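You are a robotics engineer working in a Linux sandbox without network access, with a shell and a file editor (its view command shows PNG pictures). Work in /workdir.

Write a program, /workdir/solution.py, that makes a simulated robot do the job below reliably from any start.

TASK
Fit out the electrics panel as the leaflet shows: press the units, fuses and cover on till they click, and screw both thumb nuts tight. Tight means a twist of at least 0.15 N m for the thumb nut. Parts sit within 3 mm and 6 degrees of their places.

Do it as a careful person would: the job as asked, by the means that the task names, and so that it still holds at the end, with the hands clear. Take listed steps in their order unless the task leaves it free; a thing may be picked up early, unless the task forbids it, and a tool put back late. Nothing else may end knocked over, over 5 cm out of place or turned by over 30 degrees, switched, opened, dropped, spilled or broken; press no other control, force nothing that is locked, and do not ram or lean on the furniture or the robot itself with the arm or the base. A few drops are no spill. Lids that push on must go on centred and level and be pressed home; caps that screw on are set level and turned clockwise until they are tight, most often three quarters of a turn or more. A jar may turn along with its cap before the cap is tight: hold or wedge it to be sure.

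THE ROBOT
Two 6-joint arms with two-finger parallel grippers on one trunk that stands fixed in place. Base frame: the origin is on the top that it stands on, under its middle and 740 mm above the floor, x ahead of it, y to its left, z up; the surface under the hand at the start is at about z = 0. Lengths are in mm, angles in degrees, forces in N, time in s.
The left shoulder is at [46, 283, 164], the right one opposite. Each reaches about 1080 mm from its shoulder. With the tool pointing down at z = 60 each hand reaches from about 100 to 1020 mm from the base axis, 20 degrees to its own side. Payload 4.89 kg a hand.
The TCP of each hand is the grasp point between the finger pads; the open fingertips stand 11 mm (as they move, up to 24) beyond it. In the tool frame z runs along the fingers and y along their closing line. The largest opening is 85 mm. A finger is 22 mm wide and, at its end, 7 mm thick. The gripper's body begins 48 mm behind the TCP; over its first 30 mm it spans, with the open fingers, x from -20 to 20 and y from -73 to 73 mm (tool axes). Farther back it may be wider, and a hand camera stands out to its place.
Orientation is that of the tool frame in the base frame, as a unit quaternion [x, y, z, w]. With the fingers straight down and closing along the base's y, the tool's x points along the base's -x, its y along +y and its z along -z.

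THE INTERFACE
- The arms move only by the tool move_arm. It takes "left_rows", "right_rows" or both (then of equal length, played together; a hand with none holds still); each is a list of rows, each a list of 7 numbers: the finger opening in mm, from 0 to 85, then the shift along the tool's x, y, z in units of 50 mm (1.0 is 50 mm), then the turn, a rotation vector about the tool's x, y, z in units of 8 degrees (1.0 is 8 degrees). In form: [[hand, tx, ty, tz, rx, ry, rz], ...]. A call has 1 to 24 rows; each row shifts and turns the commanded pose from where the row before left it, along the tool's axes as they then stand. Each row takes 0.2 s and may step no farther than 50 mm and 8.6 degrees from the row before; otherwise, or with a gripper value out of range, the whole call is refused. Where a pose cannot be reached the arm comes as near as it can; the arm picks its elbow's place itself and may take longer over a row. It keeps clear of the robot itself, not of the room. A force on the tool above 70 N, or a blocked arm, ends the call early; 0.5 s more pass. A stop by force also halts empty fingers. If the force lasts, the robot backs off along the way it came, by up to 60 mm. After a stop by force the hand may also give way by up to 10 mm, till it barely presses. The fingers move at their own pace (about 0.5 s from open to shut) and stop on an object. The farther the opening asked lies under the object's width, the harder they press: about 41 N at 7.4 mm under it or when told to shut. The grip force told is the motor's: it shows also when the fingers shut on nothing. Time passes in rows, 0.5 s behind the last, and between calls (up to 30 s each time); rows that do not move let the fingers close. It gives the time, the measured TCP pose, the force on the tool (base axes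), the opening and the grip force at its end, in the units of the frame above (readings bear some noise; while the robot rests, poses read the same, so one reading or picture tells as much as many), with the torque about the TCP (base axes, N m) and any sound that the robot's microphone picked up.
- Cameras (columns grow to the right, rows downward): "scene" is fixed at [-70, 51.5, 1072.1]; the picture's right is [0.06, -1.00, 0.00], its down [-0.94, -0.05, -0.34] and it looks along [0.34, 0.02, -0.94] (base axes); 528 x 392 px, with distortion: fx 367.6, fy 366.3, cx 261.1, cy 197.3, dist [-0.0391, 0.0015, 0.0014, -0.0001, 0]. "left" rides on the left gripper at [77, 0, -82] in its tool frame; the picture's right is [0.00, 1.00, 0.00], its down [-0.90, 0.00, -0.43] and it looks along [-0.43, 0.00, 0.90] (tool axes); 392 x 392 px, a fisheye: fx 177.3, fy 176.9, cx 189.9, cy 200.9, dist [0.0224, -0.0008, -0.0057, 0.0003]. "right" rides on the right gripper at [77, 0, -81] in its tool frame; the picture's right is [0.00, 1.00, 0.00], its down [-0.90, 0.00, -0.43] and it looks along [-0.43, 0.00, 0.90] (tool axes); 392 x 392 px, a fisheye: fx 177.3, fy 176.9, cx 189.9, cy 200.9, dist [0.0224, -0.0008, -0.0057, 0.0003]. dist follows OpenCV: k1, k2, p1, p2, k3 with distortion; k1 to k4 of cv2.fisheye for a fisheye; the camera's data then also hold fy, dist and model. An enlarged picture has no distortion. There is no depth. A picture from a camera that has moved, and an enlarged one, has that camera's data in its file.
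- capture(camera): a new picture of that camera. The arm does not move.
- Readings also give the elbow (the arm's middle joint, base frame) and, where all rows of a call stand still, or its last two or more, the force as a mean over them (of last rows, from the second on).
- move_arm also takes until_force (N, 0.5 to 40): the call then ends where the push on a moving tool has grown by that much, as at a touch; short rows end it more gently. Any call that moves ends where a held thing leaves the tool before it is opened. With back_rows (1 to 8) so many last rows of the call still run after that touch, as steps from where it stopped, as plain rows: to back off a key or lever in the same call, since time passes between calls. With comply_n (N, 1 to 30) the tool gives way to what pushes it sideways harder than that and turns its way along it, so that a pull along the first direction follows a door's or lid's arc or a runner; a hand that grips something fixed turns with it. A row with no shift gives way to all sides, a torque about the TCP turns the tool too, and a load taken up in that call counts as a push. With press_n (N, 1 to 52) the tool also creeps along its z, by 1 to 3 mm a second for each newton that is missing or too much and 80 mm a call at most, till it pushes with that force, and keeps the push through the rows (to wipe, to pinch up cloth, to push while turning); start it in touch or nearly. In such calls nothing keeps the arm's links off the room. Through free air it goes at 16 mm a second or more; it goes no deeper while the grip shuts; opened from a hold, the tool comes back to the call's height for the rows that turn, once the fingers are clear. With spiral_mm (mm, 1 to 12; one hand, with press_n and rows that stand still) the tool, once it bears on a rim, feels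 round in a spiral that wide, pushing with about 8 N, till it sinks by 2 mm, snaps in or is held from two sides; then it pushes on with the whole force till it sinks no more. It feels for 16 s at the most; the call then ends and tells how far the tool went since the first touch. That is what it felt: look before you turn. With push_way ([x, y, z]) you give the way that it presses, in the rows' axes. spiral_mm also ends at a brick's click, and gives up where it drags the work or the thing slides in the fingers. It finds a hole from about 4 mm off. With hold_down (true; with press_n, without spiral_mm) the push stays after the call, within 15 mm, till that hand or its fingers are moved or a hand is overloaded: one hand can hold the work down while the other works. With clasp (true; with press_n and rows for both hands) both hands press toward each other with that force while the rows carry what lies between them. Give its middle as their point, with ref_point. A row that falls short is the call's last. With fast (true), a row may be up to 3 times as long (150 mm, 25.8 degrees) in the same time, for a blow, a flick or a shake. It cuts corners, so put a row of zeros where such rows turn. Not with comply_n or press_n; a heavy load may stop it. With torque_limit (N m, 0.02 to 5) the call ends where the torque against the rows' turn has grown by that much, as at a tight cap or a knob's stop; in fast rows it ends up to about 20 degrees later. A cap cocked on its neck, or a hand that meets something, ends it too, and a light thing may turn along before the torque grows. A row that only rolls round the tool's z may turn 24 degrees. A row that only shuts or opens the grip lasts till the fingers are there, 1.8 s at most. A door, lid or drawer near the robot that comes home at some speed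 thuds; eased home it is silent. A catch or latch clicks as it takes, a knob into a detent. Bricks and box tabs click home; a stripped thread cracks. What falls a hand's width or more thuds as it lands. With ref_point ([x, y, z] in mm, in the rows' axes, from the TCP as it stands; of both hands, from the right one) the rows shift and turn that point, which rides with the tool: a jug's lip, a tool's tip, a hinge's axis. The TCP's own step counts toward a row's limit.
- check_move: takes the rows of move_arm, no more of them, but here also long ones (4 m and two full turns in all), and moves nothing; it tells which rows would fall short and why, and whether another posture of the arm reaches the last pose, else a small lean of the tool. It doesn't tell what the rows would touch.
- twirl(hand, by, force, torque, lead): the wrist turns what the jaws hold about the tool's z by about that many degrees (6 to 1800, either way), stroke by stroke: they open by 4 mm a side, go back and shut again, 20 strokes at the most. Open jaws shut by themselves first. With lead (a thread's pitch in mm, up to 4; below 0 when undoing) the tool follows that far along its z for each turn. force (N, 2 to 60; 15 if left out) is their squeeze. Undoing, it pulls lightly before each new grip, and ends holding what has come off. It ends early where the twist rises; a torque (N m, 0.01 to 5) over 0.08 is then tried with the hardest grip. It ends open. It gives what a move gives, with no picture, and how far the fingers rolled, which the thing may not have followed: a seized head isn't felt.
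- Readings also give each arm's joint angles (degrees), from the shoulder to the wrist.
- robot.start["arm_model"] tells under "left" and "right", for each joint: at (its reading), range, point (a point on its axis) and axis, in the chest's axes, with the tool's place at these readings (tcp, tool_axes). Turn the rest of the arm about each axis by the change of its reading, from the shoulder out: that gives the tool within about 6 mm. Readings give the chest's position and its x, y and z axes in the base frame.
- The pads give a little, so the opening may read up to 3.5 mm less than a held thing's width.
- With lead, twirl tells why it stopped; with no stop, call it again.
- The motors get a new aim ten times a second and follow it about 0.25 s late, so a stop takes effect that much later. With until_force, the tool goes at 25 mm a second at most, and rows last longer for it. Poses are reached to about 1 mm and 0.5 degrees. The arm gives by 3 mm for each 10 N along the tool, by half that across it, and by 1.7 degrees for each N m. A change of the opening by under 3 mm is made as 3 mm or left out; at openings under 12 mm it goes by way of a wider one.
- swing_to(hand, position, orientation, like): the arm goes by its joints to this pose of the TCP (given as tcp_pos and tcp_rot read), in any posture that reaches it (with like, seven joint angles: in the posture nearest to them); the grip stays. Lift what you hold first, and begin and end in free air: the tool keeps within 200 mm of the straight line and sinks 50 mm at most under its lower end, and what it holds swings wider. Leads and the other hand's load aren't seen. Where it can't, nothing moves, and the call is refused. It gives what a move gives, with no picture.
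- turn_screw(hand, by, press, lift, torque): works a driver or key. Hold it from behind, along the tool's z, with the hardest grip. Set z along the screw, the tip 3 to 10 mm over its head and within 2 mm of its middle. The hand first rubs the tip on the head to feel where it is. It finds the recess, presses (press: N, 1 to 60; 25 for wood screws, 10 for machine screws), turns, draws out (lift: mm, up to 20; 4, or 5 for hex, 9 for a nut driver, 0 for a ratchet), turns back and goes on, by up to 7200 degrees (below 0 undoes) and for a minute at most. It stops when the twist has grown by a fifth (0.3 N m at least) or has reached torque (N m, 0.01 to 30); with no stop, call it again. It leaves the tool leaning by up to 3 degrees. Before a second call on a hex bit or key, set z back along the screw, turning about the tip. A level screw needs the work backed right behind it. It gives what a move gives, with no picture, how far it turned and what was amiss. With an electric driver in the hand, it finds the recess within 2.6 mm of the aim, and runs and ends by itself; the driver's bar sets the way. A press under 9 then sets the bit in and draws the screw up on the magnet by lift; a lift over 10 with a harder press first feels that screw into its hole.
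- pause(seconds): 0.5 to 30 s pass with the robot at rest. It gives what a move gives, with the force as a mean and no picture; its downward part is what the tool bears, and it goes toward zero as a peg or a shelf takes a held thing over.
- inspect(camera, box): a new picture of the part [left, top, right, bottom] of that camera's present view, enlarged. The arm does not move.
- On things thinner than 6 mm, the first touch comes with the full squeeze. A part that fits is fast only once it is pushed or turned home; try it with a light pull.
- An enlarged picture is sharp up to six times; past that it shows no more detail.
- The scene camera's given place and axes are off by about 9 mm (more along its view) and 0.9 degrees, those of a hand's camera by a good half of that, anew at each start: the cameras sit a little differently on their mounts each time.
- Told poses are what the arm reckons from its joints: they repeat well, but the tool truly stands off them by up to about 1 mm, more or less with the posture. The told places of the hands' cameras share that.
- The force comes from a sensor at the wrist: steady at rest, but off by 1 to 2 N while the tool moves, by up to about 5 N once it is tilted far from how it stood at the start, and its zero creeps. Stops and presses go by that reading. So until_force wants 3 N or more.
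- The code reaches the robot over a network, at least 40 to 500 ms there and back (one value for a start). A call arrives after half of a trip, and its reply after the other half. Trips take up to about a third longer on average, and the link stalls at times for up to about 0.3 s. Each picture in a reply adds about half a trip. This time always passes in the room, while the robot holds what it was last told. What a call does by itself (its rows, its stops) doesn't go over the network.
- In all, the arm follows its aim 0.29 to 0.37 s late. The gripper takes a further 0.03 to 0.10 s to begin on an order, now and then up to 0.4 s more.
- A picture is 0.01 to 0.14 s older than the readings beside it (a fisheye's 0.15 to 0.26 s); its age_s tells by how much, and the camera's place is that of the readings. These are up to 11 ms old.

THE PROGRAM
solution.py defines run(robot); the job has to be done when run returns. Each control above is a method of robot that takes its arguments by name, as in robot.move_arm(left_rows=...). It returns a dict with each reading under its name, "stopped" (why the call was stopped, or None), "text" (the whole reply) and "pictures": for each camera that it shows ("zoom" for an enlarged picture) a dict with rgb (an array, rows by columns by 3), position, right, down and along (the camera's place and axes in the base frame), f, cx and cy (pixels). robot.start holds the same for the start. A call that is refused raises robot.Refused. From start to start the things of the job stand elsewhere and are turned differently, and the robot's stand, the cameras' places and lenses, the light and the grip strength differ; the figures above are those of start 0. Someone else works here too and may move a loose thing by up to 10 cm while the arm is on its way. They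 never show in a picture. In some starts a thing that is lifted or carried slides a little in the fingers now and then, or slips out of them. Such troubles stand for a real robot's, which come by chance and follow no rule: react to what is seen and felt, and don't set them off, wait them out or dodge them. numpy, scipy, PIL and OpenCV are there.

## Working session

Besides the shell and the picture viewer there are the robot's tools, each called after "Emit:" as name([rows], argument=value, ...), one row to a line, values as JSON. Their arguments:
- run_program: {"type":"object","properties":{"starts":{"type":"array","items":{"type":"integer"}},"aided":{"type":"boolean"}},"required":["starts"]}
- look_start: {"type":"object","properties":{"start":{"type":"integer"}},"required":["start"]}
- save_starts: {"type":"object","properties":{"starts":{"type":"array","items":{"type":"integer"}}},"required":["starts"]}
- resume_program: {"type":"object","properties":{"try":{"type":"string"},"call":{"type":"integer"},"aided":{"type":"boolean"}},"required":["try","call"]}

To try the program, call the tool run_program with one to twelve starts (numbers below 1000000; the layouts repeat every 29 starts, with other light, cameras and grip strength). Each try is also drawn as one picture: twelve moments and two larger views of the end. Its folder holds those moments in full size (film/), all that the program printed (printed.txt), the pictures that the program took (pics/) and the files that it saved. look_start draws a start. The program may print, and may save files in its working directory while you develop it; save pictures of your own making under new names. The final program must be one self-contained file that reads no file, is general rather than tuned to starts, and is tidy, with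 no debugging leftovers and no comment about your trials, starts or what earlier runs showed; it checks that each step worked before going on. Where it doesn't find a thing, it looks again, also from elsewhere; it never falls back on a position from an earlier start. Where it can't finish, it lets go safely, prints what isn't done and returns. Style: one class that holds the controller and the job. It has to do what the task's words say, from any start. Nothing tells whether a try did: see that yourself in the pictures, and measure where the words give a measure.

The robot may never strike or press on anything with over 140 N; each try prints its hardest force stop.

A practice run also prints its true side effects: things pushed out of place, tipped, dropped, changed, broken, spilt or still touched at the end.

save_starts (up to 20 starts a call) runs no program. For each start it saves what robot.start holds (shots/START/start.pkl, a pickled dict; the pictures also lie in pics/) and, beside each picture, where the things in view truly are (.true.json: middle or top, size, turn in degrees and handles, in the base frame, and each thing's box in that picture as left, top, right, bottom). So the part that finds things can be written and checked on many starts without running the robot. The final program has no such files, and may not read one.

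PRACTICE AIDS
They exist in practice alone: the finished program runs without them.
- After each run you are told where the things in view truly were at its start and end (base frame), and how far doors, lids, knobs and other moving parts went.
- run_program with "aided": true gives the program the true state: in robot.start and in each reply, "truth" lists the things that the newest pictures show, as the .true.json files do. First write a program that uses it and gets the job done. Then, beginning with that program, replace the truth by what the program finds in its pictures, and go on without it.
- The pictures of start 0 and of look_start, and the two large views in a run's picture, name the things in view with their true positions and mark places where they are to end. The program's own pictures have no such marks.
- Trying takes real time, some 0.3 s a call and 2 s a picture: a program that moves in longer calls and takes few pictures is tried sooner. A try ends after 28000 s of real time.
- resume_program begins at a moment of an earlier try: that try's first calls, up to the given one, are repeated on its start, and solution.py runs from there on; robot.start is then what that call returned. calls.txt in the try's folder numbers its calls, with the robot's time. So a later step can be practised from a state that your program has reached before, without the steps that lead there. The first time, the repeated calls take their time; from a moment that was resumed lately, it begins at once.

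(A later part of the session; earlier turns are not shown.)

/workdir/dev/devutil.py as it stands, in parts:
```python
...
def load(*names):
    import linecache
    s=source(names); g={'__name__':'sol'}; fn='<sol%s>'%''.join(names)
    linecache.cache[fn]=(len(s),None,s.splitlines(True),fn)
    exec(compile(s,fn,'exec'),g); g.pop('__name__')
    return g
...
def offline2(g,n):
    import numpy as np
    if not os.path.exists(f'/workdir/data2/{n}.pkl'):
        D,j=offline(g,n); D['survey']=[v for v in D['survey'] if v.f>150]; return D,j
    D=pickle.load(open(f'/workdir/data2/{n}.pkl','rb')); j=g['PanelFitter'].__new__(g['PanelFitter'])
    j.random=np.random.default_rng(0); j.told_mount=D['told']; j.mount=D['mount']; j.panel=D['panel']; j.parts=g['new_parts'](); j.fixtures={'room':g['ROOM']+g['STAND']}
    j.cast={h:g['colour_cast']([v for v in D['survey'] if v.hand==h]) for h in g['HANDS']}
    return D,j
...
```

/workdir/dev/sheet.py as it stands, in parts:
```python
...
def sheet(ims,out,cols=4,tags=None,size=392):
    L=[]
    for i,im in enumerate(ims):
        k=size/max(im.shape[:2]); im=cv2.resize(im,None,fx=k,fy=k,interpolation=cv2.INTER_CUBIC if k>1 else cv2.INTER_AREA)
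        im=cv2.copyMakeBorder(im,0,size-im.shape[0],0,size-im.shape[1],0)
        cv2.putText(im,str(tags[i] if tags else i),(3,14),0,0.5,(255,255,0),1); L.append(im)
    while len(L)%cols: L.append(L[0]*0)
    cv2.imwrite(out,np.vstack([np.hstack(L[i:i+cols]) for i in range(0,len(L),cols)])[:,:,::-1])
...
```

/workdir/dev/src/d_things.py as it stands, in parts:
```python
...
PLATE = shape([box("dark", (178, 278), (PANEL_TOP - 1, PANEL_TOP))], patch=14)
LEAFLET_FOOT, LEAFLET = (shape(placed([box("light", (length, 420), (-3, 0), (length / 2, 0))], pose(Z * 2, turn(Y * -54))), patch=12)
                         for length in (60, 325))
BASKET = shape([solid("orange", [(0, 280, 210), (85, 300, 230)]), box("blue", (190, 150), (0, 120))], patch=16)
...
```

```bash
cd /workdir; cat dev/src/o_hold.py dev/src/p_fit.py
```

```text
    # ------------------------------------------------------------------------
    # Taking parts
    # ------------------------------------------------------------------------

    def examine(self, part):
        """Looks at a part from close by and from several sides, to find just how it lies."""
        point = part.pose[:3, 3]
        for hand in self.hands_for(point):
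            self.make_room(hand, point)
            views = []
            for T in self.vantages(hand, point, part.radius, 3, part):
                self.go(hand, T, 85, exact=1.9)
                views.append(self.look(hand, point, 1.15 * part.radius + 16))
            for _ in range(2 * (len(views) > 1)):
                T, borne = self.search(part, views, point, 6, fine=True)
                if borne > 0.45:
                    part.pose = T
                    return hand
        raise RuntimeError("it was not made out from close by")

    def hands_for(self, point):
        """Both hands, first the one that is better placed to work at the point."""
        reaches = {hand: np.linalg.norm(point[:2] - ARM_BASE[:2] * [1, SIDE[hand]]) for hand in HANDS}
        return sorted(HANDS, key=lambda hand: reaches[hand] + 1000 * (reaches[hand] < 270))

    def arm_worth(self, hand, poses, solids, other=None):
        """How well the arm takes the tool to all these poses: less near joint ends and near things."""
        joints = [solve_arm(hand, T) for T in poses]
        if any(q is None for q in joints) or np.ptp(joints, axis=0).max() > 70:
            return -np.inf
        room = self.room(hand, joints, NO_BALLS, solids, other).min()
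        spare = np.minimum(joints - JOINT_RANGE[:, 0], JOINT_RANGE[:, 1] - joints).min()
        return -np.inf if room < 8 or spare < 3 else min(room, 30) / 30 + min(spare, 25) / 50 - 1.5

    def seatings(self, part, hand, hold, grasp):
        """The part's poses on the panel at which the hand can seat it when held like this, the best first."""
        lean, seat = angle_between(grasp[:3, 2], -Z), self.panel[hand] @ part.seat
        over = np.linalg.norm((grasp[:3, 3] + grasp[:3, 2] * (tip_reach(hold.width) - 5))[:2])
        if lean > (6 if part.name == "thumb nut" else 20) or over > (2.5 if part.name == "thumb nut" else 9):
            return []
        solids = self.obstacles(but=part, near=(seat[:3, 3], 400))
        tools = np.array([seat @ turned @ grasp for turned in part.turns])
        clear = separation(fingers(hold.width + 8, hold.width), tools, solids)
        options = [(self.arm_worth(hand, [T, moved(T, 60 * Z)], solids) + min(gap, 3) / 4, part.seat @ turned)
                   for T, gap, turned in zip(tools, clear, part.turns) if gap > 0.8]
        return [seat for worth, seat in sorted(options, key=lambda option: -option[0]) if worth > -np.inf]

    def floors(self, solids):
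        """The mat and the board, and the other solids."""
        flat = [s.colour in ("mat", "wood") and np.ptp(s.corners[..., 0]) > 200 for s in solids]
        return list(itertools.compress(solids, flat)), list(itertools.compress(solids, np.logical_not(flat)))

    def plan_pick(self, part, hands):
        """Yields ways to pick the part up, the best first."""
        centre, down = part.pose[:3, 3], -part.pose[2, :3]
        around = self.obstacles(but=part, near=(centre, 160))
        floors, others = self.floors(around)
        options = []
        for hold in holds_of(part, unit(np.cross(Z, down) + 1e-6 * X), 6):
            if abs(hold.axis @ down) > (0.7 if hold.breadth else 0.45):
                continue
            steepest = unit(down - hold.axis * (hold.axis @ down))
            square = max([Z, -Z, np.cross(Z, hold.axis), np.cross(hold.axis, Z)], key=lambda way: way @ down)
            leans = [turn(hold.axis * angle) @ steepest for angle in (0, 12, -12, 25, -25)]
            for way in [square] + [way for way in leans if angle_between(way, square) > 7]:
                if angle_between(way, down) > 50:
                    continue
                g = grasps_of(part, hold, way, centred=angle_between(way, -Z) < 1 and not hold.breadth)
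                worth = g.worth - angle_between(way, down) / 60 - min(angle_between(way, square), 30) / 40
                tools, rooms = part.pose @ g.tools, np.array([7.0, 4.5, 3.0])
                rooms = rooms[hold.width + 2 * rooms <= 85]
                above = separation(gripper(hold.width), tools, floors)
                keep = np.flatnonzero(above > 0.4)
                keep = keep[np.argsort(-worth[keep])[:70]]
                if not len(keep):
                    continue
                gaps_ = np.array([np.minimum(separation(fingers(hold.width + 2 * room, hold.width), tools[keep], others) + 0.5,
                                             separation(gripper(hold.width + 2 * room), g.tools[keep], part.shape.solids))
                                  for room in rooms])
                worth = worth[keep] + np.where(gaps_.max(0) > 1.5, 0.6 * np.log(gaps_.max(0).clip(1, 6) / 6), -np.inf)
                onward = np.maximum(onward_worth(part, hold, g.tools[keep]), -3) - 1
                for direct, total in ((True, worth), (False, worth + onward)):
                    if direct and angle_between(way, -Z) > 20:
                        continue
                    for i in np.argsort(-total)[:4]:
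                        if total[i] > -np.inf:
                            options += [Record(worth=total[i] - 0.3 * rank, hand=hand, hold=hold, grasp=g.tools[keep[i]] @ flip,
                                               opening=hold.width + 2 * rooms[gaps_[:, i].argmax()], above=above[keep[i]], direct=direct)
                                        for rank, hand in enumerate(hands) for flip in (np.eye(4), HALF_TURN)]
        solids, checked = self.obstacles(but=part), []
        for option in sorted(options, key=lambda option: -option.worth):
            while checked and max(c.worth for c in checked) > option.worth:
                checked.sort(key=lambda c: c.worth)
                yield checked.pop()
            T = part.pose @ option.grasp
            option.worth += self.arm_worth(option.hand, [T, backed(T, 50), moved(T, 60 * Z)], solids)
            if option.worth > -np.inf and separation(gripper(option.opening)[-3:], T[None], around)[0] > 6:
                if not option.direct or self.seatings(part, option.hand, option.hold, option.grasp):
                    checked.append(option)
        yield from sorted(checked, key=lambda c: -c.worth)

    def in_reach(self, hand, T):
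        """Asks the robot whether its own guard lets the tool go straight on to T."""
        step = inverse(self.aim[hand]) @ T
        row = np.r_[self.jaws[hand], step[:3, 3] / 50, turn_of(step) / 8].tolist()
        return "fall short" not in self.robot.check_move(**{hand + "_rows": [row]})["text"]

    def pick(self, part):
        seen_by = self.examine(part)
        for plan in itertools.islice(self.plan_pick(part, [seen_by, OTHER[seen_by]]), 6):
            hand, T = plan.hand, part.pose @ plan.grasp
            rise = 22 + tip_reach(plan.hold.width) - apply(inverse(plan.grasp), part.shape.hull)[:, 2].min()
            self.make_room(hand, T[:3, 3])
            try:
                self.go(hand, backed(T, rise), plan.opening, exact=1.9)
            except RuntimeError:
                continue
            if self.in_reach(hand, T):
                break
        else:
            raise RuntimeError("no way was found to grasp it")
        view = self.look(hand, part.pose[:3, 3], 1.1 * part.radius + 10)
        view.screens += [s for s in self.obstacles(but=part, near=(T[:3, 3], 150)) if COLOURS.index(s.colour) not in GROUND]
        found, borne = self.refit(part.shape, part.pose, view, 1.4, (2, 2, 0.1, 0.2, 0.2, 1))
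        self.note('pre', part, view, found, borne)
        if borne < 0.35 or np.linalg.norm(difference(found, part.pose)[:3]) > 4:
            self.slide(hand, backed(self.aim[hand], 30))
            raise RuntimeError("it is no longer where it was")
        part.pose, T = found, found @ plan.grasp
        self.slide(hand, backed(T, rise - 18), exact=1.9)
        self.close_on(hand, part, plan.hold, T, plan.opening, 3.0 if plan.above < 2.5 else 0.0)
        self.slide(hand, moved(self.aim[hand], 12 * Z), step=6)
        self.slide(hand, moved(self.aim[hand], 45 * Z), step=20)
        self.measure_held(part)

    def close_on(self, hand, part, hold, T, opening, beyond):
        """Feels its way on to T, or a little beyond till it touches, and shuts the fingers on the part."""
        start, advance = self.aim[hand], tip_reach(hold.width) - tip_reach(opening)
        touched = self.feel(hand, backed(T, 3), step=5)
        if not touched:
            touched = self.feel(hand, backed(T, -beyond - (beyond > 0) * advance), step=1)
        self.tell(hand, T, "close_on")
        if touched:
            self.slide(hand, self.unloaded(hand, advance + 0.5))
        if (T[:3, 3] - self.tool(hand)[:3, 3]) @ T[:3, 2] > 3.5:
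            self.slide(hand, start)
            raise RuntimeError("the fingers met something on the way")
        if not -4 < self.grip(hand, hold.width - 12) - hold.width < 1.5:
            self.grip(hand, opening)
            self.slide(hand, start)
            raise RuntimeError("the fingers did not shut on it")
        in_hand = inverse(self.tool(hand)) @ part.pose
        if part.hand:
            self.held[part.hand] = None
        part.hand, part.hold, part.in_hand, self.held[hand] = hand, hold, self.between_pads(hold, in_hand), part

    def unloaded(self, hand, gap):
        """Where the tool clears by the gap what it now presses on."""
        T = self.tool(hand)
        return backed(T, gap)

    def between_pads(self, hold, in_hand):
        """A part's pose in the tool frame once the pads have centred it and turned its faces to them."""
        R = in_hand[:3, :3]
        axis = R @ hold.axis if hold.breadth else unit(Y - R[:, 2] * R[1, 2])
        swing = unit(np.cross(axis, Y * np.sign(axis[1]))) * angle_between(axis, Y * np.sign(axis[1]))
        return pose(in_hand[:3, 3] * [1, 0, 1], turn(swing) @ R)

    def measure_held(self, part):
        """Finds from the hand's own camera how the part sits between the pads."""
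        hand = part.hand
        if not -4 < self.opening(hand) - part.hold.width < 1.5:
            raise RuntimeError("it has slipped out of the fingers")
        self.rest(hand)
        view = self.look(hand, (self.tool(hand) @ part.in_hand)[:3, 3], min(1.1 * part.radius + 8, 75))
        T, borne = self.refit(part.shape, view.tool @ part.in_hand, view, 1.2, (1, 0.5, 1, 0.5, 2, 0.5))
        self.note("held", part, view, T, borne)
        if borne > 0.35:
            part.in_hand = inverse(view.tool) @ T
        return view

    def plan_handover(self, part, least):
        """The other hand's grasp, and the part's pose at which both arms reach it well."""
        giver, taker, held_by = part.hand, OTHER[part.hand], inverse(part.in_hand)
        options = []
        for g in top_grasps(part, part.hold.axis):
            worth = g.worth + handover_worth(room_beside(part.hold, held_by[None], g)[0])
            for i in np.argsort(-worth)[:3]:
                for grasp in (g.tools[i], g.tools[i] @ HALF_TURN):
                    if worth[i] > least and self.seatings(part, taker, g.hold, grasp):
                        options.append((worth[i], g.hold, grasp))
        for hold in holds_of(part, part.hold.axis, 2) if not options else ():
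            for way in (Z, np.cross(Z, hold.axis), np.cross(hold.axis, Z)):
                g = grasps_of(part, hold, way)
                worth = g.worth + handover_worth(room_beside(part.hold, held_by[None], g)[0]) + onward_worth(part, hold, g.tools)
                options += [(worth.max(), hold, g.tools[worth.argmax()] @ flip) for flip in (np.eye(4), HALF_TURN)]
        solids, best = self.obstacles(), (-np.inf,)
        for worth, hold, grasp in sorted(options, key=lambda option: -option[0])[:6]:
            if worth <= max(best[0], least - 1.5) or separation(gripper(hold.width + 12), (part.in_hand @ grasp)[None], gripper(part.hold.width)[-4:])[0] < 10:
                continue
            ways = {giver: held_by[:3, 2], taker: grasp[:3, 2]}
            across = unit(ways["right"] - ways["left"])
            for _ in range(120):
                down = ways["right"] + ways["left"] + self.random.normal(0, 0.35, 3)
                R = turn(self.random.normal(0, 14, 3)) @ frame((0, 0, 0), Y, -Z)[:3, :3] @ frame((0, 0, 0), across, down)[:3, :3].T
                P = pose(self.random.uniform((190, -130, 130), (380, 130, 290)), R)
                A, B = P @ held_by, P @ grasp
                total = worth + self.arm_worth(giver, [A, backed(A, 50)], solids) - P[2, 3] / 400
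                if total > best[0]:
                    total += self.arm_worth(taker, [B, backed(B, 60)], solids, solve_arm(giver, A))
                    if total > best[0] and min(separation(gripper(60), np.array([A, B]), solids)) > 25:
                        best = (total, hold, grasp, P)
        return best[1:]

    def hand_over(self, part, hold, grasp, P):
        giver, taker = part.hand, OTHER[part.hand]
        self.park(taker)
        self.go(giver, P @ inverse(part.in_hand), exact=1.9)
        self.measure_held(part)
        part.pose, width = self.tool(giver) @ part.in_hand, part.hold.width
        opening, T = min(hold.width + 12, 85), part.pose @ grasp
        rise = 22 + tip_reach(hold.width) - apply(inverse(grasp), part.shape.hull)[:, 2].min()
        self.go(taker, backed(T, rise), opening, exact=1.9)
        view = self.look(taker, part.pose[:3, 3], 1.1 * part.radius + 14)
        view.screens += placed(gripper(self.opening(giver)), self.tool(giver))
        found, borne = self.refit(part.shape, part.pose, view, 1.5, (1, 1, 1, 0.3, 0.3, 0.3))
        self.note("taker", part, view, found, borne)
        if borne > 0.35:
            part.pose = found
        T = part.pose @ grasp
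        self.slide(taker, backed(T, rise - 16), exact=1.9)
        self.close_on(taker, part, hold, T, opening, 2.5 if part.name.endswith("fuse") else 0.0)
        self.grip(giver, width + 14)
        self.slide(giver, backed(self.aim[giver], 50), step=20)
        self.measure_held(part)

    # ------------------------------------------------------------------------
    # Fitting parts
    # ------------------------------------------------------------------------

    def bring(self, part):
        """Brings the held part just over its place. Returns the tool's pose at which it will sit."""
        hand = part.hand
        seat = self.seatings(part, hand, part.hold, inverse(part.in_hand))[0]
        panel = self.panel[hand]
        self.make_room(hand, (panel @ seat)[:3, 3])
        T = panel @ seat @ inverse(part.in_hand)
        over = part.depth + 6
        self.go(hand, moved(T, Z * (over + (110 if part.name == "battery" else 30))))
        self.slide(hand, moved(T, Z * over), step=15, exact=1.9)
        self.measure_held(part)
        panel = self.measure_panel(part, seat)
        return panel @ seat @ inverse(part.in_hand)

    def measure_panel(self, part, seat):
        """Finds the panel afresh from the picture of the place under the held part."""
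        hand, panel = part.hand, self.panel[part.hand]
        view = self.look(hand, apply(panel, seat[:3, 3] + Z * (part.depth - part.shape.size[2] / 2)), 60)
        view.screens += placed(part.shape.solids, view.tool @ part.in_hand)
        view.screens += [s for other in self.parts if other.fitted for s in placed(other.shape.solids, other.pose)]
        T, borne = fit_edges(PANEL, panel, [view], (2.5, 2, 1.5, 1, 0.8, 0.6), 0.05, (1, 1, 0.7, 0.2, 0.2, 0.3))
        self.note_panel(view, seat, T, borne)
        return T if borne > 0.35 else panel

    def align(self, part, goal):
        """Shifts the hand till the underside of the held part is just where it is at the goal."""
        hand, foot = part.hand, -Z * part.shape.size[2] / 2
        for attempt in range(6):
            miss = apply(goal, foot) - apply(self.tool(hand) @ part.in_hand, foot)
            self.say("miss", miss)
            if np.linalg.norm(miss * [1, 1, 0.3]) < 0.3 + 0.07 * attempt:
                return
            self.follow(hand, [moved(self.aim[hand], miss * (0.8 if attempt else 1))])

    def press(self, hand, force, spiral=None):
        """Presses straight down, feeling round for a hole if a spiral is given. Tells whether something clicked."""
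        options = {"spiral_mm": spiral} if spiral else {}
        self.follow(hand, [self.aim[hand]] * (2 if spiral else 10), press_n=force, push_way=(-self.aim[hand][2, :3]).tolist(), **options)
        return "heard" in self.reading

    def insert(self, part):
        hand = part.hand
        T = self.bring(part)
        self.slide(hand, moved(T, Z * (part.depth + 2.5)))
        self.align(part, moved(T @ part.in_hand, Z * (part.depth + 2.5)))
        self.feel(hand, moved(self.aim[hand], -Z * (part.depth + 4.5)), 4, 1)
        self.tell(hand, T, "felt")
        self.press(hand, 10 if part.name in ("thumb nut", "clamp bar", "battery") else 35, 3)
        self.tell(hand, T, "pressed")
        return T

    def let_go(self, part):
        hand = part.hand
        part.pose = self.tool(hand) @ part.in_hand
        self.grip(hand, part.hold.width + 8)
        part.hand = self.held[hand] = None
        self.slide(hand, backed(self.aim[hand], 35), step=15)

    def put_down(self, part):
        """Lays the held part on a free spot, where it can be taken afresh."""
        hand, grasp, solids = part.hand, inverse(part.in_hand), self.obstacles()
        faces = [Z, -Z, *(way for hold in holds_of(part, part.hold.axis, 2) for way in (hold.axis, -hold.axis))]
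        under = max(faces, key=lambda way: way @ grasp[:3, 2])
        level = frame((0, 0, 0), under, np.roll(under, 1) + 0.1)
        floors, others = self.floors(solids)
        best = (-np.inf, None)
        for _ in range(400):
            place = apply(self.panel[hand], self.random.uniform((-230, -330, 0), (130, 330, 0)))
            ring = heights(place + np.c_[outline(8) * (part.radius + 22), np.zeros(8)], floors)
            worth = min(gaps(place + Z * (ring[0] + 5), others) - part.radius, 70) / 30 - np.ptp(ring)
            worth += min(np.linalg.norm(place[:2] - ARM_BASE[:2] * [[1, 1], [1, -1]], axis=1).min(), 330) / 100
            if worth > best[0]:
                P = pointing_down(place, self.random.uniform(0, 360)) @ inverse(level)
                P = moved(P, Z * (ring[0] - apply(P, part.shape.hull)[:, 2].min()))
                worth += self.arm_worth(hand, [P @ grasp, moved(P @ grasp, 60 * Z)], solids)
                if worth > best[0] and separation(gripper(part.hold.width + 10), (P @ grasp)[None], others)[0] > 8:
                    best = (worth, P @ grasp)
        if best[1] is None:
            raise RuntimeError("there is no room to put it down")
        T = best[1]
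        self.make_room(hand, T[:3, 3])
        self.go(hand, moved(T, 45 * Z))
        self.slide(hand, moved(T, 8 * Z), step=15)
        self.feel(hand, moved(T, -3 * Z), 4, 1.5)
        self.let_go(part)

    def fit(self, part):
        for attempt in range(6):
            if not part.hand:
                self.pick(part)
                self.save("picked")
            if self.seatings(part, part.hand, part.hold, inverse(part.in_hand)):
                break
            plan = self.plan_handover(part, -1.7 - 0.4 * attempt)
            if plan:
                self.hand_over(part, *plan)
            else:
                self.put_down(part)
            self.save("handed" if plan else "put")
        hand = part.hand
        T = self.insert(part)
        self.save("in")
        if part.name == "thumb nut":
            for _ in range(4):
                self.call("twirl", hand=hand, by=1800, torque=0.25, lead=1.0)
                self.tell(hand, T, "twirl")
                self.take_aim(hand)
                if self.reading["stopped"]:
                    break
        else:
            self.measure_held(part)
        self.let_go(part)
        part.fitted = True
```

```bash
cd /workdir; cat dev/dev0.py dev/devutil.py dev/lg.sh dev/ov.py dev/two.sh dev/t_leaf.py dev/t_spot.py; cat solution.py
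```

```text
import sys,re,traceback
sys.path.insert(0,'/workdir/dev')
from devutil import *
G=load(); globals().update(G)
np.set_printoptions(suppress=True,precision=1,linewidth=200)
class Dev(PanelFitter):
    quiet=False; shots=0
    def say(s,*a): print(f"[{s.robot.calls} {s.reading['clock']:.0f}s]",*a,flush=True,file=open('log.txt','a'))
    def true(s,part,T):
        L=s.robot.truth; L=L['things'] if isinstance(L,dict) else L or []
        L=[t for t in L if kind(t)==part.name]
        if not L: return ''
        t=min(L,key=lambda t:np.linalg.norm(T[:3,3]-t['centre']))
        return f"err {T[:3,3]-t['centre']} tilt {angle_between(T[:3,2],Z):.1f}/{t['tilt']}"
    def snap(s,tag,items,view):
        s.shots+=1; cv2.imwrite(f'v{s.shots:03d}_{tag}.jpg',draw(G,items,view)[:,:,::-1])
    def note(s,tag,part,view,T,borne):
        was=view.tool@part.in_hand if part.hand==view.hand else part.pose; d=difference(T,was); R=view.tool[:3,:3]
        s.say(tag,part.name,view.hand,f'b{borne:.2f}',d[:3]@R,d[3:]@R,s.true(part,T),f'v{s.shots+1}'); s.snap(tag,[(part.shape,T)],view)
    def note_panel(s,view,seat,T,borne):
        d=difference(T@seat,s.panel[view.hand]@seat); s.say('panel',f'b{borne:.2f}',d[:3],d[3:],f'v{s.shots+1}'); s.snap('panel',[(PANEL,T)],view)
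    def tell(s,hand,T,tag=''):
        r=s.reading; s.say(tag,'off',difference(s.tool(hand),T),'F',s.force(hand),'M',r[hand+'_ft_torque'],'op',s.opening(hand),[l.split('; the commanded')[0].split('hand): ')[-1] for l in r['text'].split('\n') if not re.match(r'(left|right|chest)[_ ]|clock',l)])
    def state(s):
        return dict(mount=s.mount,told_mount=s.told_mount,lens=s.lens,cast=s.cast,panel=s.panel,fixtures=s.fixtures,aim=s.aim,jaws=s.jaws,reading={k:v for k,v in s.reading.items() if k not in('pictures','truth')},
            parts=[{k:v for k,v in vars(p).items() if k not in('shape','holds')} for p in s.parts])
    def save(s,tag=''):
        pickle.dump(s.state(),open(f'state{s.robot.calls}.pk','wb')); s.say('saved',tag)
    def cheat(s):
        views=s.survey(FIRST_SURVEY); s.cast={h:colour_cast([v for v in views if v.hand==h]) for h in HANDS}
        D=list(s.robot.ever.values()); T={t['name']:t for t in D}
        P=pose((*T['electrics panel']['centre'][:2],0)); L=T['electrics leaflet']; S=placed(PANEL.solids+BOARD,P)
        B,q=s.find_fixture(BASKET,views,apply(P,(0,530,0)),(120,60,6),S)
        s.fixtures.update(unseen=[],panel=S,leaf=placed(LEAFLET.solids,pose((L['centre'][0]-97,L['centre'][1],0),turn(Z*(L['yaw']+90)))),basket=placed(BASKET.solids,B))
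        cal={}; pads={}
        for h in('right','left'):
            cal[h]=s.panel_views(h,P); s.calibrate(h,P,cal[h]); s.say(h,difference(s.panel[h],P).round(2).tolist())
        for v in views+[v for h in cal for p in cal[h] for v in p]: v.camera=v.tool@s.mount[v.hand]; 
        left=list(D)
        for p in s.parts:
            t=[t for t in left if kind(t)==p.name]
            if t: left.remove(t[0]); p.pose=s.search(p,views,np.array(t[0]['centre']),3,False)[0]
            if p.pose is None: s.say('NOT SEEN',p.name,t)
        for v in views+[v for h in cal for p in cal[h] for v in p]: v.tones={}
        pickle.dump(dict(survey=views,cal=cal,pads=pads,truth=D,told=s.told_mount,mount=s.mount,panel=s.panel,scene=s.robot.start['pictures']['scene']),open(f'/workdir/data2/{start_number()}.pkl','wb'))
def make(robot,state=None,calls=0):
    r=Spy(robot); r.calls=calls
    if state is None: return Dev(r)
    S=pickle.load(open(state,'rb')); j=Dev.__new__(Dev); j.robot=r; j.reading=robot.start; j.random=np.random.default_rng(0); j.parts=new_parts(); j.held={h:None for h in HANDS}
    for p,d in zip(j.parts,S.pop('parts')):
        vars(p).update({k:v for k,v in d.items() if k in('pose','hand','in_hand','fitted','hold')})
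        if p.hand: j.held[p.hand]=p
    vars(j).update(S)
    if robot.start: j.reading=robot.start
    return j
def off(run,call):
    return make(Record(start=None,Refused=Exception),glob.glob(f'/workdir/runs/{run}*/state{call}.pk')[0],call)

def fit_all(j,which=range(13)):
    for i in which:
        p=j.parts[i]
        if p.fitted: continue
        j.say('-----',p.name)
        try: j.fit(p); j.save('fitted')
        except Exception as e:
            j.say('FAILED',traceback.format_exc()[-700:]); print('FAILED',p.name,e); j.save('failed')
            if p.hand: return
class Replay:
    """serves the recorded pictures of a run, by call number"""
    Refused=Exception
    def __init__(s,run):
        s.dir=glob.glob(f'/workdir/runs/{run}')[0]; s.n=int(s.dir.split('start')[-1]); s.start=pickle.load(open(f'/workdir/shots/{s.n}/start.pkl','rb'))
    def view(s,j,k,hand,opening=85):
        p=json.load(open(f'{s.dir}/pics/{k:03d}_zoom.json')); p=p.get('camera',p) if 'f' not in p else p
        tool=camera_pose(p)@inverse(j.told_mount[hand])
        return Record(rgb=cv2.imread(f'{s.dir}/pics/{k:03d}_zoom.png')[:,:,::-1].copy(),f=p['f'],centre=np.array([p['cx'],p['cy']]),hand=hand,tool=tool,camera=tool@j.mount[hand],tones={},screens=placed(gripper(opening)[:-1],tool),arms=(np.zeros((1,3)),np.zeros(1)))
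    def calls(s): return sorted(int(f[-12:-9]) for f in glob.glob(s.dir+'/pics/*_zoom.png'))
import sys,pickle,glob,os,time,json
os.environ.setdefault('OMP_NUM_THREADS','1')
sys.path.insert(0,'/workdir/dev')
def source(names=()):
    return ''.join(open(f).read() for f in sorted(glob.glob('/workdir/dev/src/*.py')) if not names or f.split('/')[-1][0] in names)
def load(*names):
    import linecache
    s=source(names); g={'__name__':'sol'}; fn='<sol%s>'%''.join(names)
    linecache.cache[fn]=(len(s),None,s.splitlines(True),fn)
    exec(compile(s,fn,'exec'),g); g.pop('__name__')
    return g
def start_number(): return int(os.getcwd().split('start')[-1].split('_')[0])
def truth_of(n):
    T={}
    for c in ['scene','left','right']:
        for t in json.load(open(f'/workdir/shots/{n%29}/pics/000_{c}.true.json'))['things']:
            if 'centre' in t: T[(t['name'],tuple(t['centre']))]=t
    return list(T.values())
class Spy:
    """wraps the robot and keeps the newest truth"""
    def __init__(s,robot): s.r=robot; s.start=robot.start; s.Refused=robot.Refused; s.truth=None; s.calls=0; s.ever={}
    def __getattr__(s,k):
        f=getattr(s.r,k)
        def g(**a):
            r=f(**a); s.calls+=1
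            if r.get('truth'):
                s.truth=r['truth']; L=s.truth['things'] if isinstance(s.truth,dict) else s.truth
                for t in L:
                    if 'centre' in t: s.ever[(t['name'],)+(tuple(round(c/40) for c in t['centre']) if 'nut' in t['name'] else ())]=t
            return r
        return g
def offline(g,n):
    import numpy as np
    D=pickle.load(open(f'/workdir/data/{n}.pkl','rb')); j=g['PanelFitter'].__new__(g['PanelFitter'])
    j.random=np.random.default_rng(0); j.told_mount=D['told']; j.mount=dict(D['told']); j.panel={}; j.parts=g['new_parts'](); j.fixtures={'room':g['ROOM']+g['STAND']}
    j.cast={h:g['colour_cast']([v for v in D['survey'] if v.hand==h]) for h in g['HANDS']}
    D['all']=D['survey']+[v for h in D['cal'] for p in D['cal'][h] for v in p]+[v for t,V in D['close'] for v in V]
    f=f'/workdir/data/cal{n}.pk'
    if os.path.exists(f) and g.get('CAL',True):
        j.mount,j.panel=pickle.load(open(f,'rb'))
        for v in D['all']: v.camera=v.tool@j.mount[v.hand]
    return D,j
def offline2(g,n):
    import numpy as np
    if not os.path.exists(f'/workdir/data2/{n}.pkl'):
        D,j=offline(g,n); D['survey']=[v for v in D['survey'] if v.f>150]; return D,j
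    D=pickle.load(open(f'/workdir/data2/{n}.pkl','rb')); j=g['PanelFitter'].__new__(g['PanelFitter'])
    j.random=np.random.default_rng(0); j.told_mount=D['told']; j.mount=D['mount']; j.panel=D['panel']; j.parts=g['new_parts'](); j.fixtures={'room':g['ROOM']+g['STAND']}
    j.cast={h:g['colour_cast']([v for v in D['survey'] if v.hand==h]) for h in g['HANDS']}
    return D,j
def starts(): return sorted(int(os.path.basename(f)[:-4]) for f in glob.glob('/workdir/data/*.pkl'))
def draw(g,items,v,k=2):
    import cv2,numpy as np
    im=cv2.resize(v.rgb,None,fx=k,fy=k,interpolation=cv2.INTER_CUBIC)
    for model,T in items:
        for p in g['visible_edges'](model,T,v).uv: cv2.circle(im,tuple(np.round(((p+.5)*k-.5)*16).astype(int)),10*k,(255,0,255),-1,cv2.LINE_AA,4)
    return im

def kind(t):
    n=t['name']
    for a,b in(('ignition','ignition unit'),('regulator','regulator'),('flasher','flasher'),('relay','relay'),('cover','cover'),('bike','battery'),('clamp','clamp bar'),('nut','thumb nut')):
        if a in n: return b
    if 'blade' in n: return n.split()[0]+' fuse'
cat /workdir/runs/$1*/log.txt | grep -v "${2:-miss\|saved}" | grep -v '^ *[~^]*$\|^  File\|^    \|Traceback' | sed 's/the force on the tool changed by as much as was asked/TOUCH/; s/the \(left\|right\) tool went since the first touch/went/; s/it sank and bears again, or is held from two sides/SANK/; s/  */ /g; s/\[ /[/g' | cut -c1-${3:-190}
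import cv2,glob,sys
from sheet import sheet
d=glob.glob('/workdir/runs/'+sys.argv[1]+'*')[0]
F=[]
for a in sys.argv[2:]:
    F+=glob.glob(f'{d}/v{int(a[1:]):03d}_*.jpg') if a[0]=='v' else glob.glob(f'{d}/pics/{int(a):03d}_*.png')
sheet([cv2.imread(f)[:,:,::-1] for f in F],'/workdir/dev/a.png',min(4,len(F)),[f.split('/')[-1][:-4] for f in F],size=390)
rm -f a.png b.png
python $1 a.png 0 1 2 3 4 5 6 7 9 > o1.txt 2>&1 & python $1 b.png 10 12 14 15 16 17 19 21 > o2.txt 2>&1; wait; cat o1.txt o2.txt | sed 's/np.float64//g'
python -c "
import cv2,numpy as np
L=[x for x in map(cv2.imread,('a.png','b.png')) if x is not None]
L and cv2.imwrite('a.png',np.vstack(L))" 2>/dev/null
from devutil import *
G=load(); globals().update(G); np.set_printoptions(suppress=True,precision=1,linewidth=200)
for n in map(int,sys.argv[2:]):
    D,j=offline2(G,n); T={t['name']:t for t in D['truth']}; V=D['survey']
    P=j.panel['right']; S=placed(PANEL.solids+BOARD,P)
    L,q=j.find_fixture(LEAFLET_FOOT,V,apply(P,(166,10,0)),(16,70,4),S); t=T['electrics leaflet']
    print(f"{n} leaf {L[:2,3]-t['centre'][:2]} {turn_of(L)[2]-90-t['yaw']:.1f} q{q:.2f}",[round(v.f) for v in V if v.f<150])
from devutil import *
from sheet import sheet
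G=load(); globals().update(G); np.set_printoptions(suppress=True,precision=1,linewidth=200); ims=[]; Q={}
for n in map(int,sys.argv[2:]):
    D,j=offline(G,n); T={t['name']:t for t in D['truth']}; V=[v for v in D['survey'] if v.f>150]; t0=time.time()
    P,q=j.find_fixture(PLATE,V,np.array([340,-20,0.]),(110,220,20),STAND); o=f"{n} plate {P[:2,3]-T['electrics panel']['centre'][:2]} {turn_of(P)[2]:.1f} q{q:.2f}"
    P=j.panel['right']; S=placed(PANEL.solids+BOARD,P)
    L,q=j.find_fixture(LEAFLET_FOOT,V,apply(P,(170,10,0)),(40,80,5),S); t=T['electrics leaflet']
    o+=f" | leaf {L[:2,3]-t['centre'][:2]} {turn_of(L)[2]-90-t['yaw']:.1f} q{q:.2f}"
    B,q=j.find_fixture(BASKET,V,apply(P,(0,530,0)),(120,60,6),S); t=T.get('orange washing basket')
    if t: o+=f" | bask {B[:2,3]-t['centre'][:2]} {turn_of(B)[2]-90-t['yaw']:.1f} q{q:.2f}"
    j.fixtures.update(panel=S,leaf=placed(LEAFLET.solids,L),basket=placed(BASKET.solids,B)); t1=time.time()
    j.spot_parts(V); print(o,f'{t1-t0:.0f}s {time.time()-t1:.0f}s')
    for p in j.parts:
        ts=[t for t in D['truth'] if kind(t)==p.name]; dist=lambda T:min(np.linalg.norm(T[:3,3]-t['centre']) for t in ts)
        R=[(round(q,2),round(dist(T))) for T,q in p.results if T is not None]
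        Q.setdefault(p.name,[[],[]]); [Q[p.name][int(d>p.radius*.6)].append(q) for q,d in R]
        if p.pose is None or dist(p.pose)>6: print('  ',p.name,R,[t['centre'] for t in ts])
print({k:(min(a),np.median(a).round(2),max(b,default=0)) for k,(a,b) in Q.items()})
import sys; sys.path.insert(0,'/workdir/dev')
from dev0 import *
def run(robot):
    j=make(robot); j.cheat(); j.save('cal')
    fit_all(j,range(4,13))
```

```bash
cd /workdir/dev; cat sheet.py; cat > t_view.py <<'E'
from devutil import *
from sheet import sheet
G=load(); globals().update(G)
n=int(sys.argv[1]); D,j=offline2(G,n)
sheet([v.rgb for v in D['survey']],'a.png',4,[str(i) for i in range(len(D['survey']))],size=330)
E
python t_view.py 7
```

```text
import sys,pickle,cv2,numpy as np
def sheet(ims,out,cols=4,tags=None,size=392):
    L=[]
    for i,im in enumerate(ims):
        k=size/max(im.shape[:2]); im=cv2.resize(im,None,fx=k,fy=k,interpolation=cv2.INTER_CUBIC if k>1 else cv2.INTER_AREA)
        im=cv2.copyMakeBorder(im,0,size-im.shape[0],0,size-im.shape[1],0)
        cv2.putText(im,str(tags[i] if tags else i),(3,14),0,0.5,(255,255,0),1); L.append(im)
    while len(L)%cols: L.append(L[0]*0)
    cv2.imwrite(out,np.vstack([np.hstack(L[i:i+cols]) for i in range(0,len(L),cols)])[:,:,::-1])
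if __name__=='__main__':
    S=pickle.load(open(sys.argv[1],'rb')); idx=eval(sys.argv[2]) if len(sys.argv)>2 else range(len(S))
    idx=[i for i in idx if i<len(S)]
    sheet([S[i]['rgb'] for i in idx],sys.argv[5] if len(sys.argv)>5 else '/workdir/dev/a.png',int(sys.argv[3]) if len(sys.argv)>3 else 4,[f"{i} {S[i].get('tag','')} f{S[i]['f']:.0f}" for i in idx],int(sys.argv[4]) if len(sys.argv)>4 else 392)
```

View /workdir/dev/a.png

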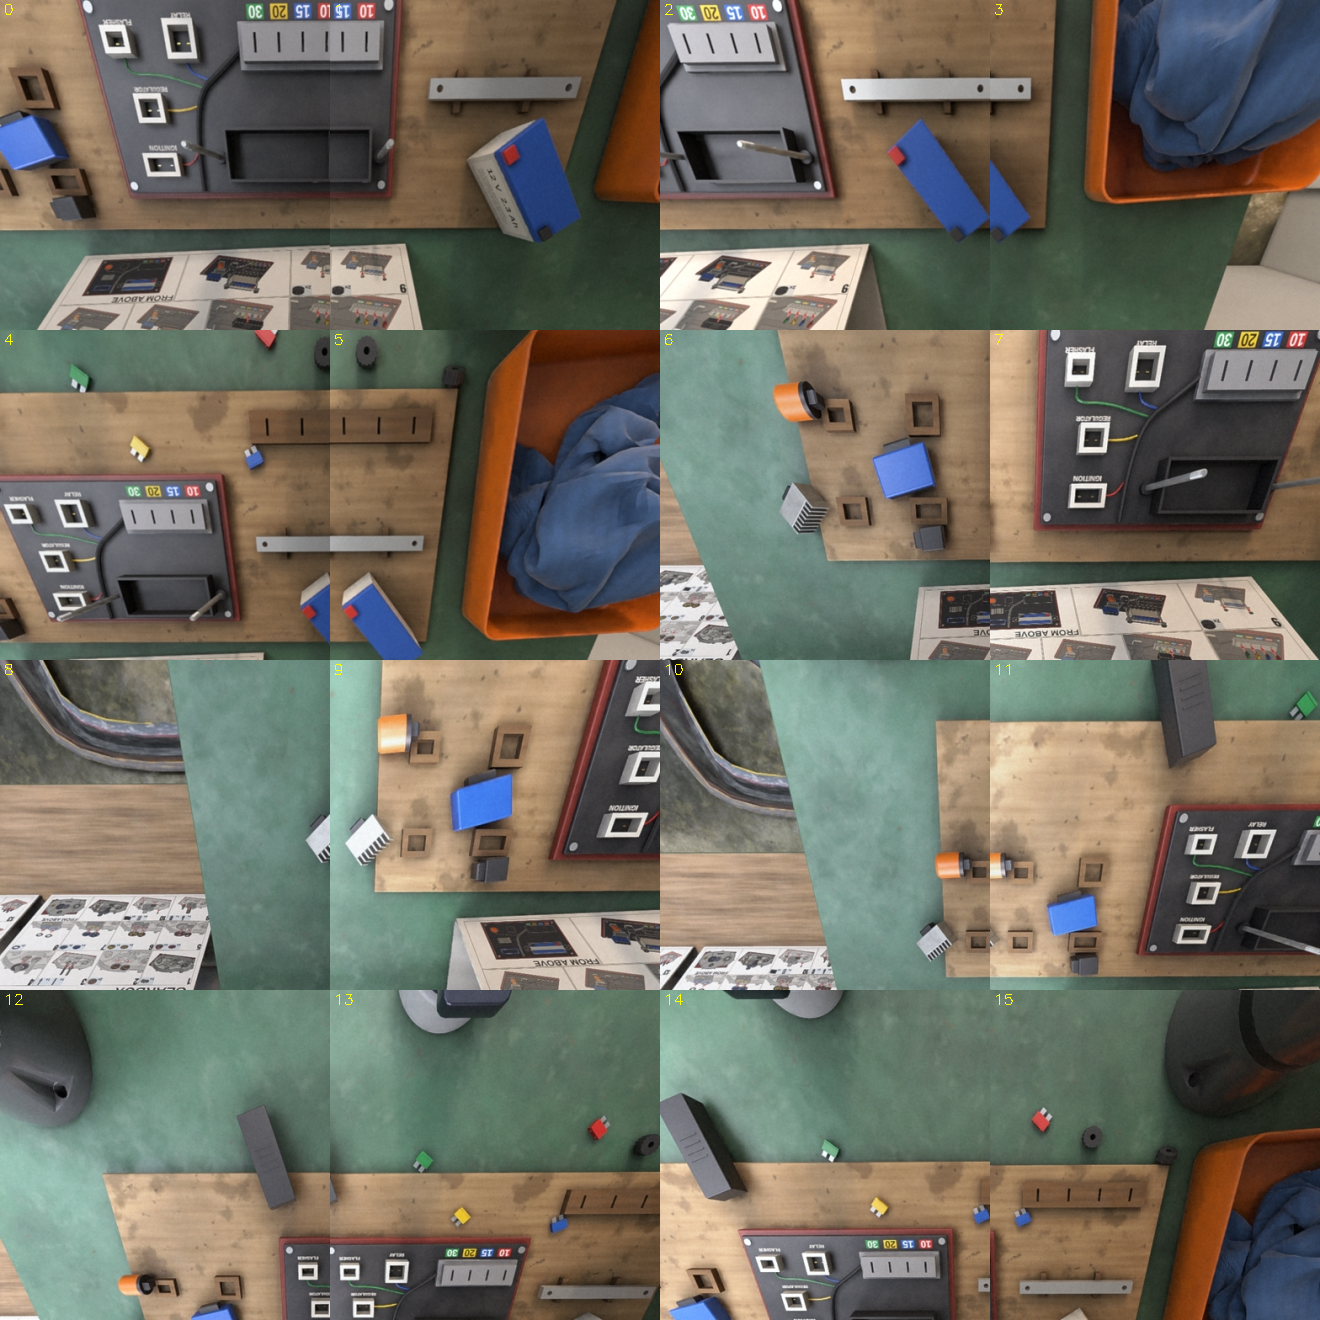

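```bash
cd /workdir/dev; sed -i 's/pose(Z \* 2, turn(Y \* -54))), patch=12)/pose(Z * 2, turn(Y * -54))), patch=12)/; s/for length in (60, 325))/for length in (14, 325))/' src/d_things.py; time bash two.sh t_leaf.py
```

```text
0 leaf [-94.7  -3.2] -0.8 q1.63 []
1 leaf [-97.1   2.5] -0.2 q1.63 []
2 leaf [-95.5  -0.4] 0.2 q1.78 []
3 leaf [-96.3  -0.3] -0.5 q1.47 []
4 leaf [-97.4   3.5] -0.5 q1.78 []
5 leaf [-96.1  -3.8] 0.1 q1.32 []
6 leaf [-97.4  -2.9] -0.5 q1.67 []
7 leaf [-96.6  -2.6] -0.3 q1.42 []
9 leaf [-95.3  -2.6] 0.0 q1.70 []
10 leaf [-95.    0.5] -0.9 q1.55 []
12 leaf [-97.1  -0.7] -0.4 q1.68 []
14 leaf [-96.2  -1.2] -0.1 q1.75 []
15 leaf [-96.3  -2.3] -0.3 q1.75 []
16 leaf [-94.8   5.3] -0.2 q1.66 []
17 leaf [-96.5  -1.9] -0.4 q1.63 []
19 leaf [-95.8   1.6] -0.5 q1.58 []
21 leaf [-97.6  -5.2] -0.5 q1.68 []
real	0m13.673s
user	0m24.676s
sys	0m1.005s
```

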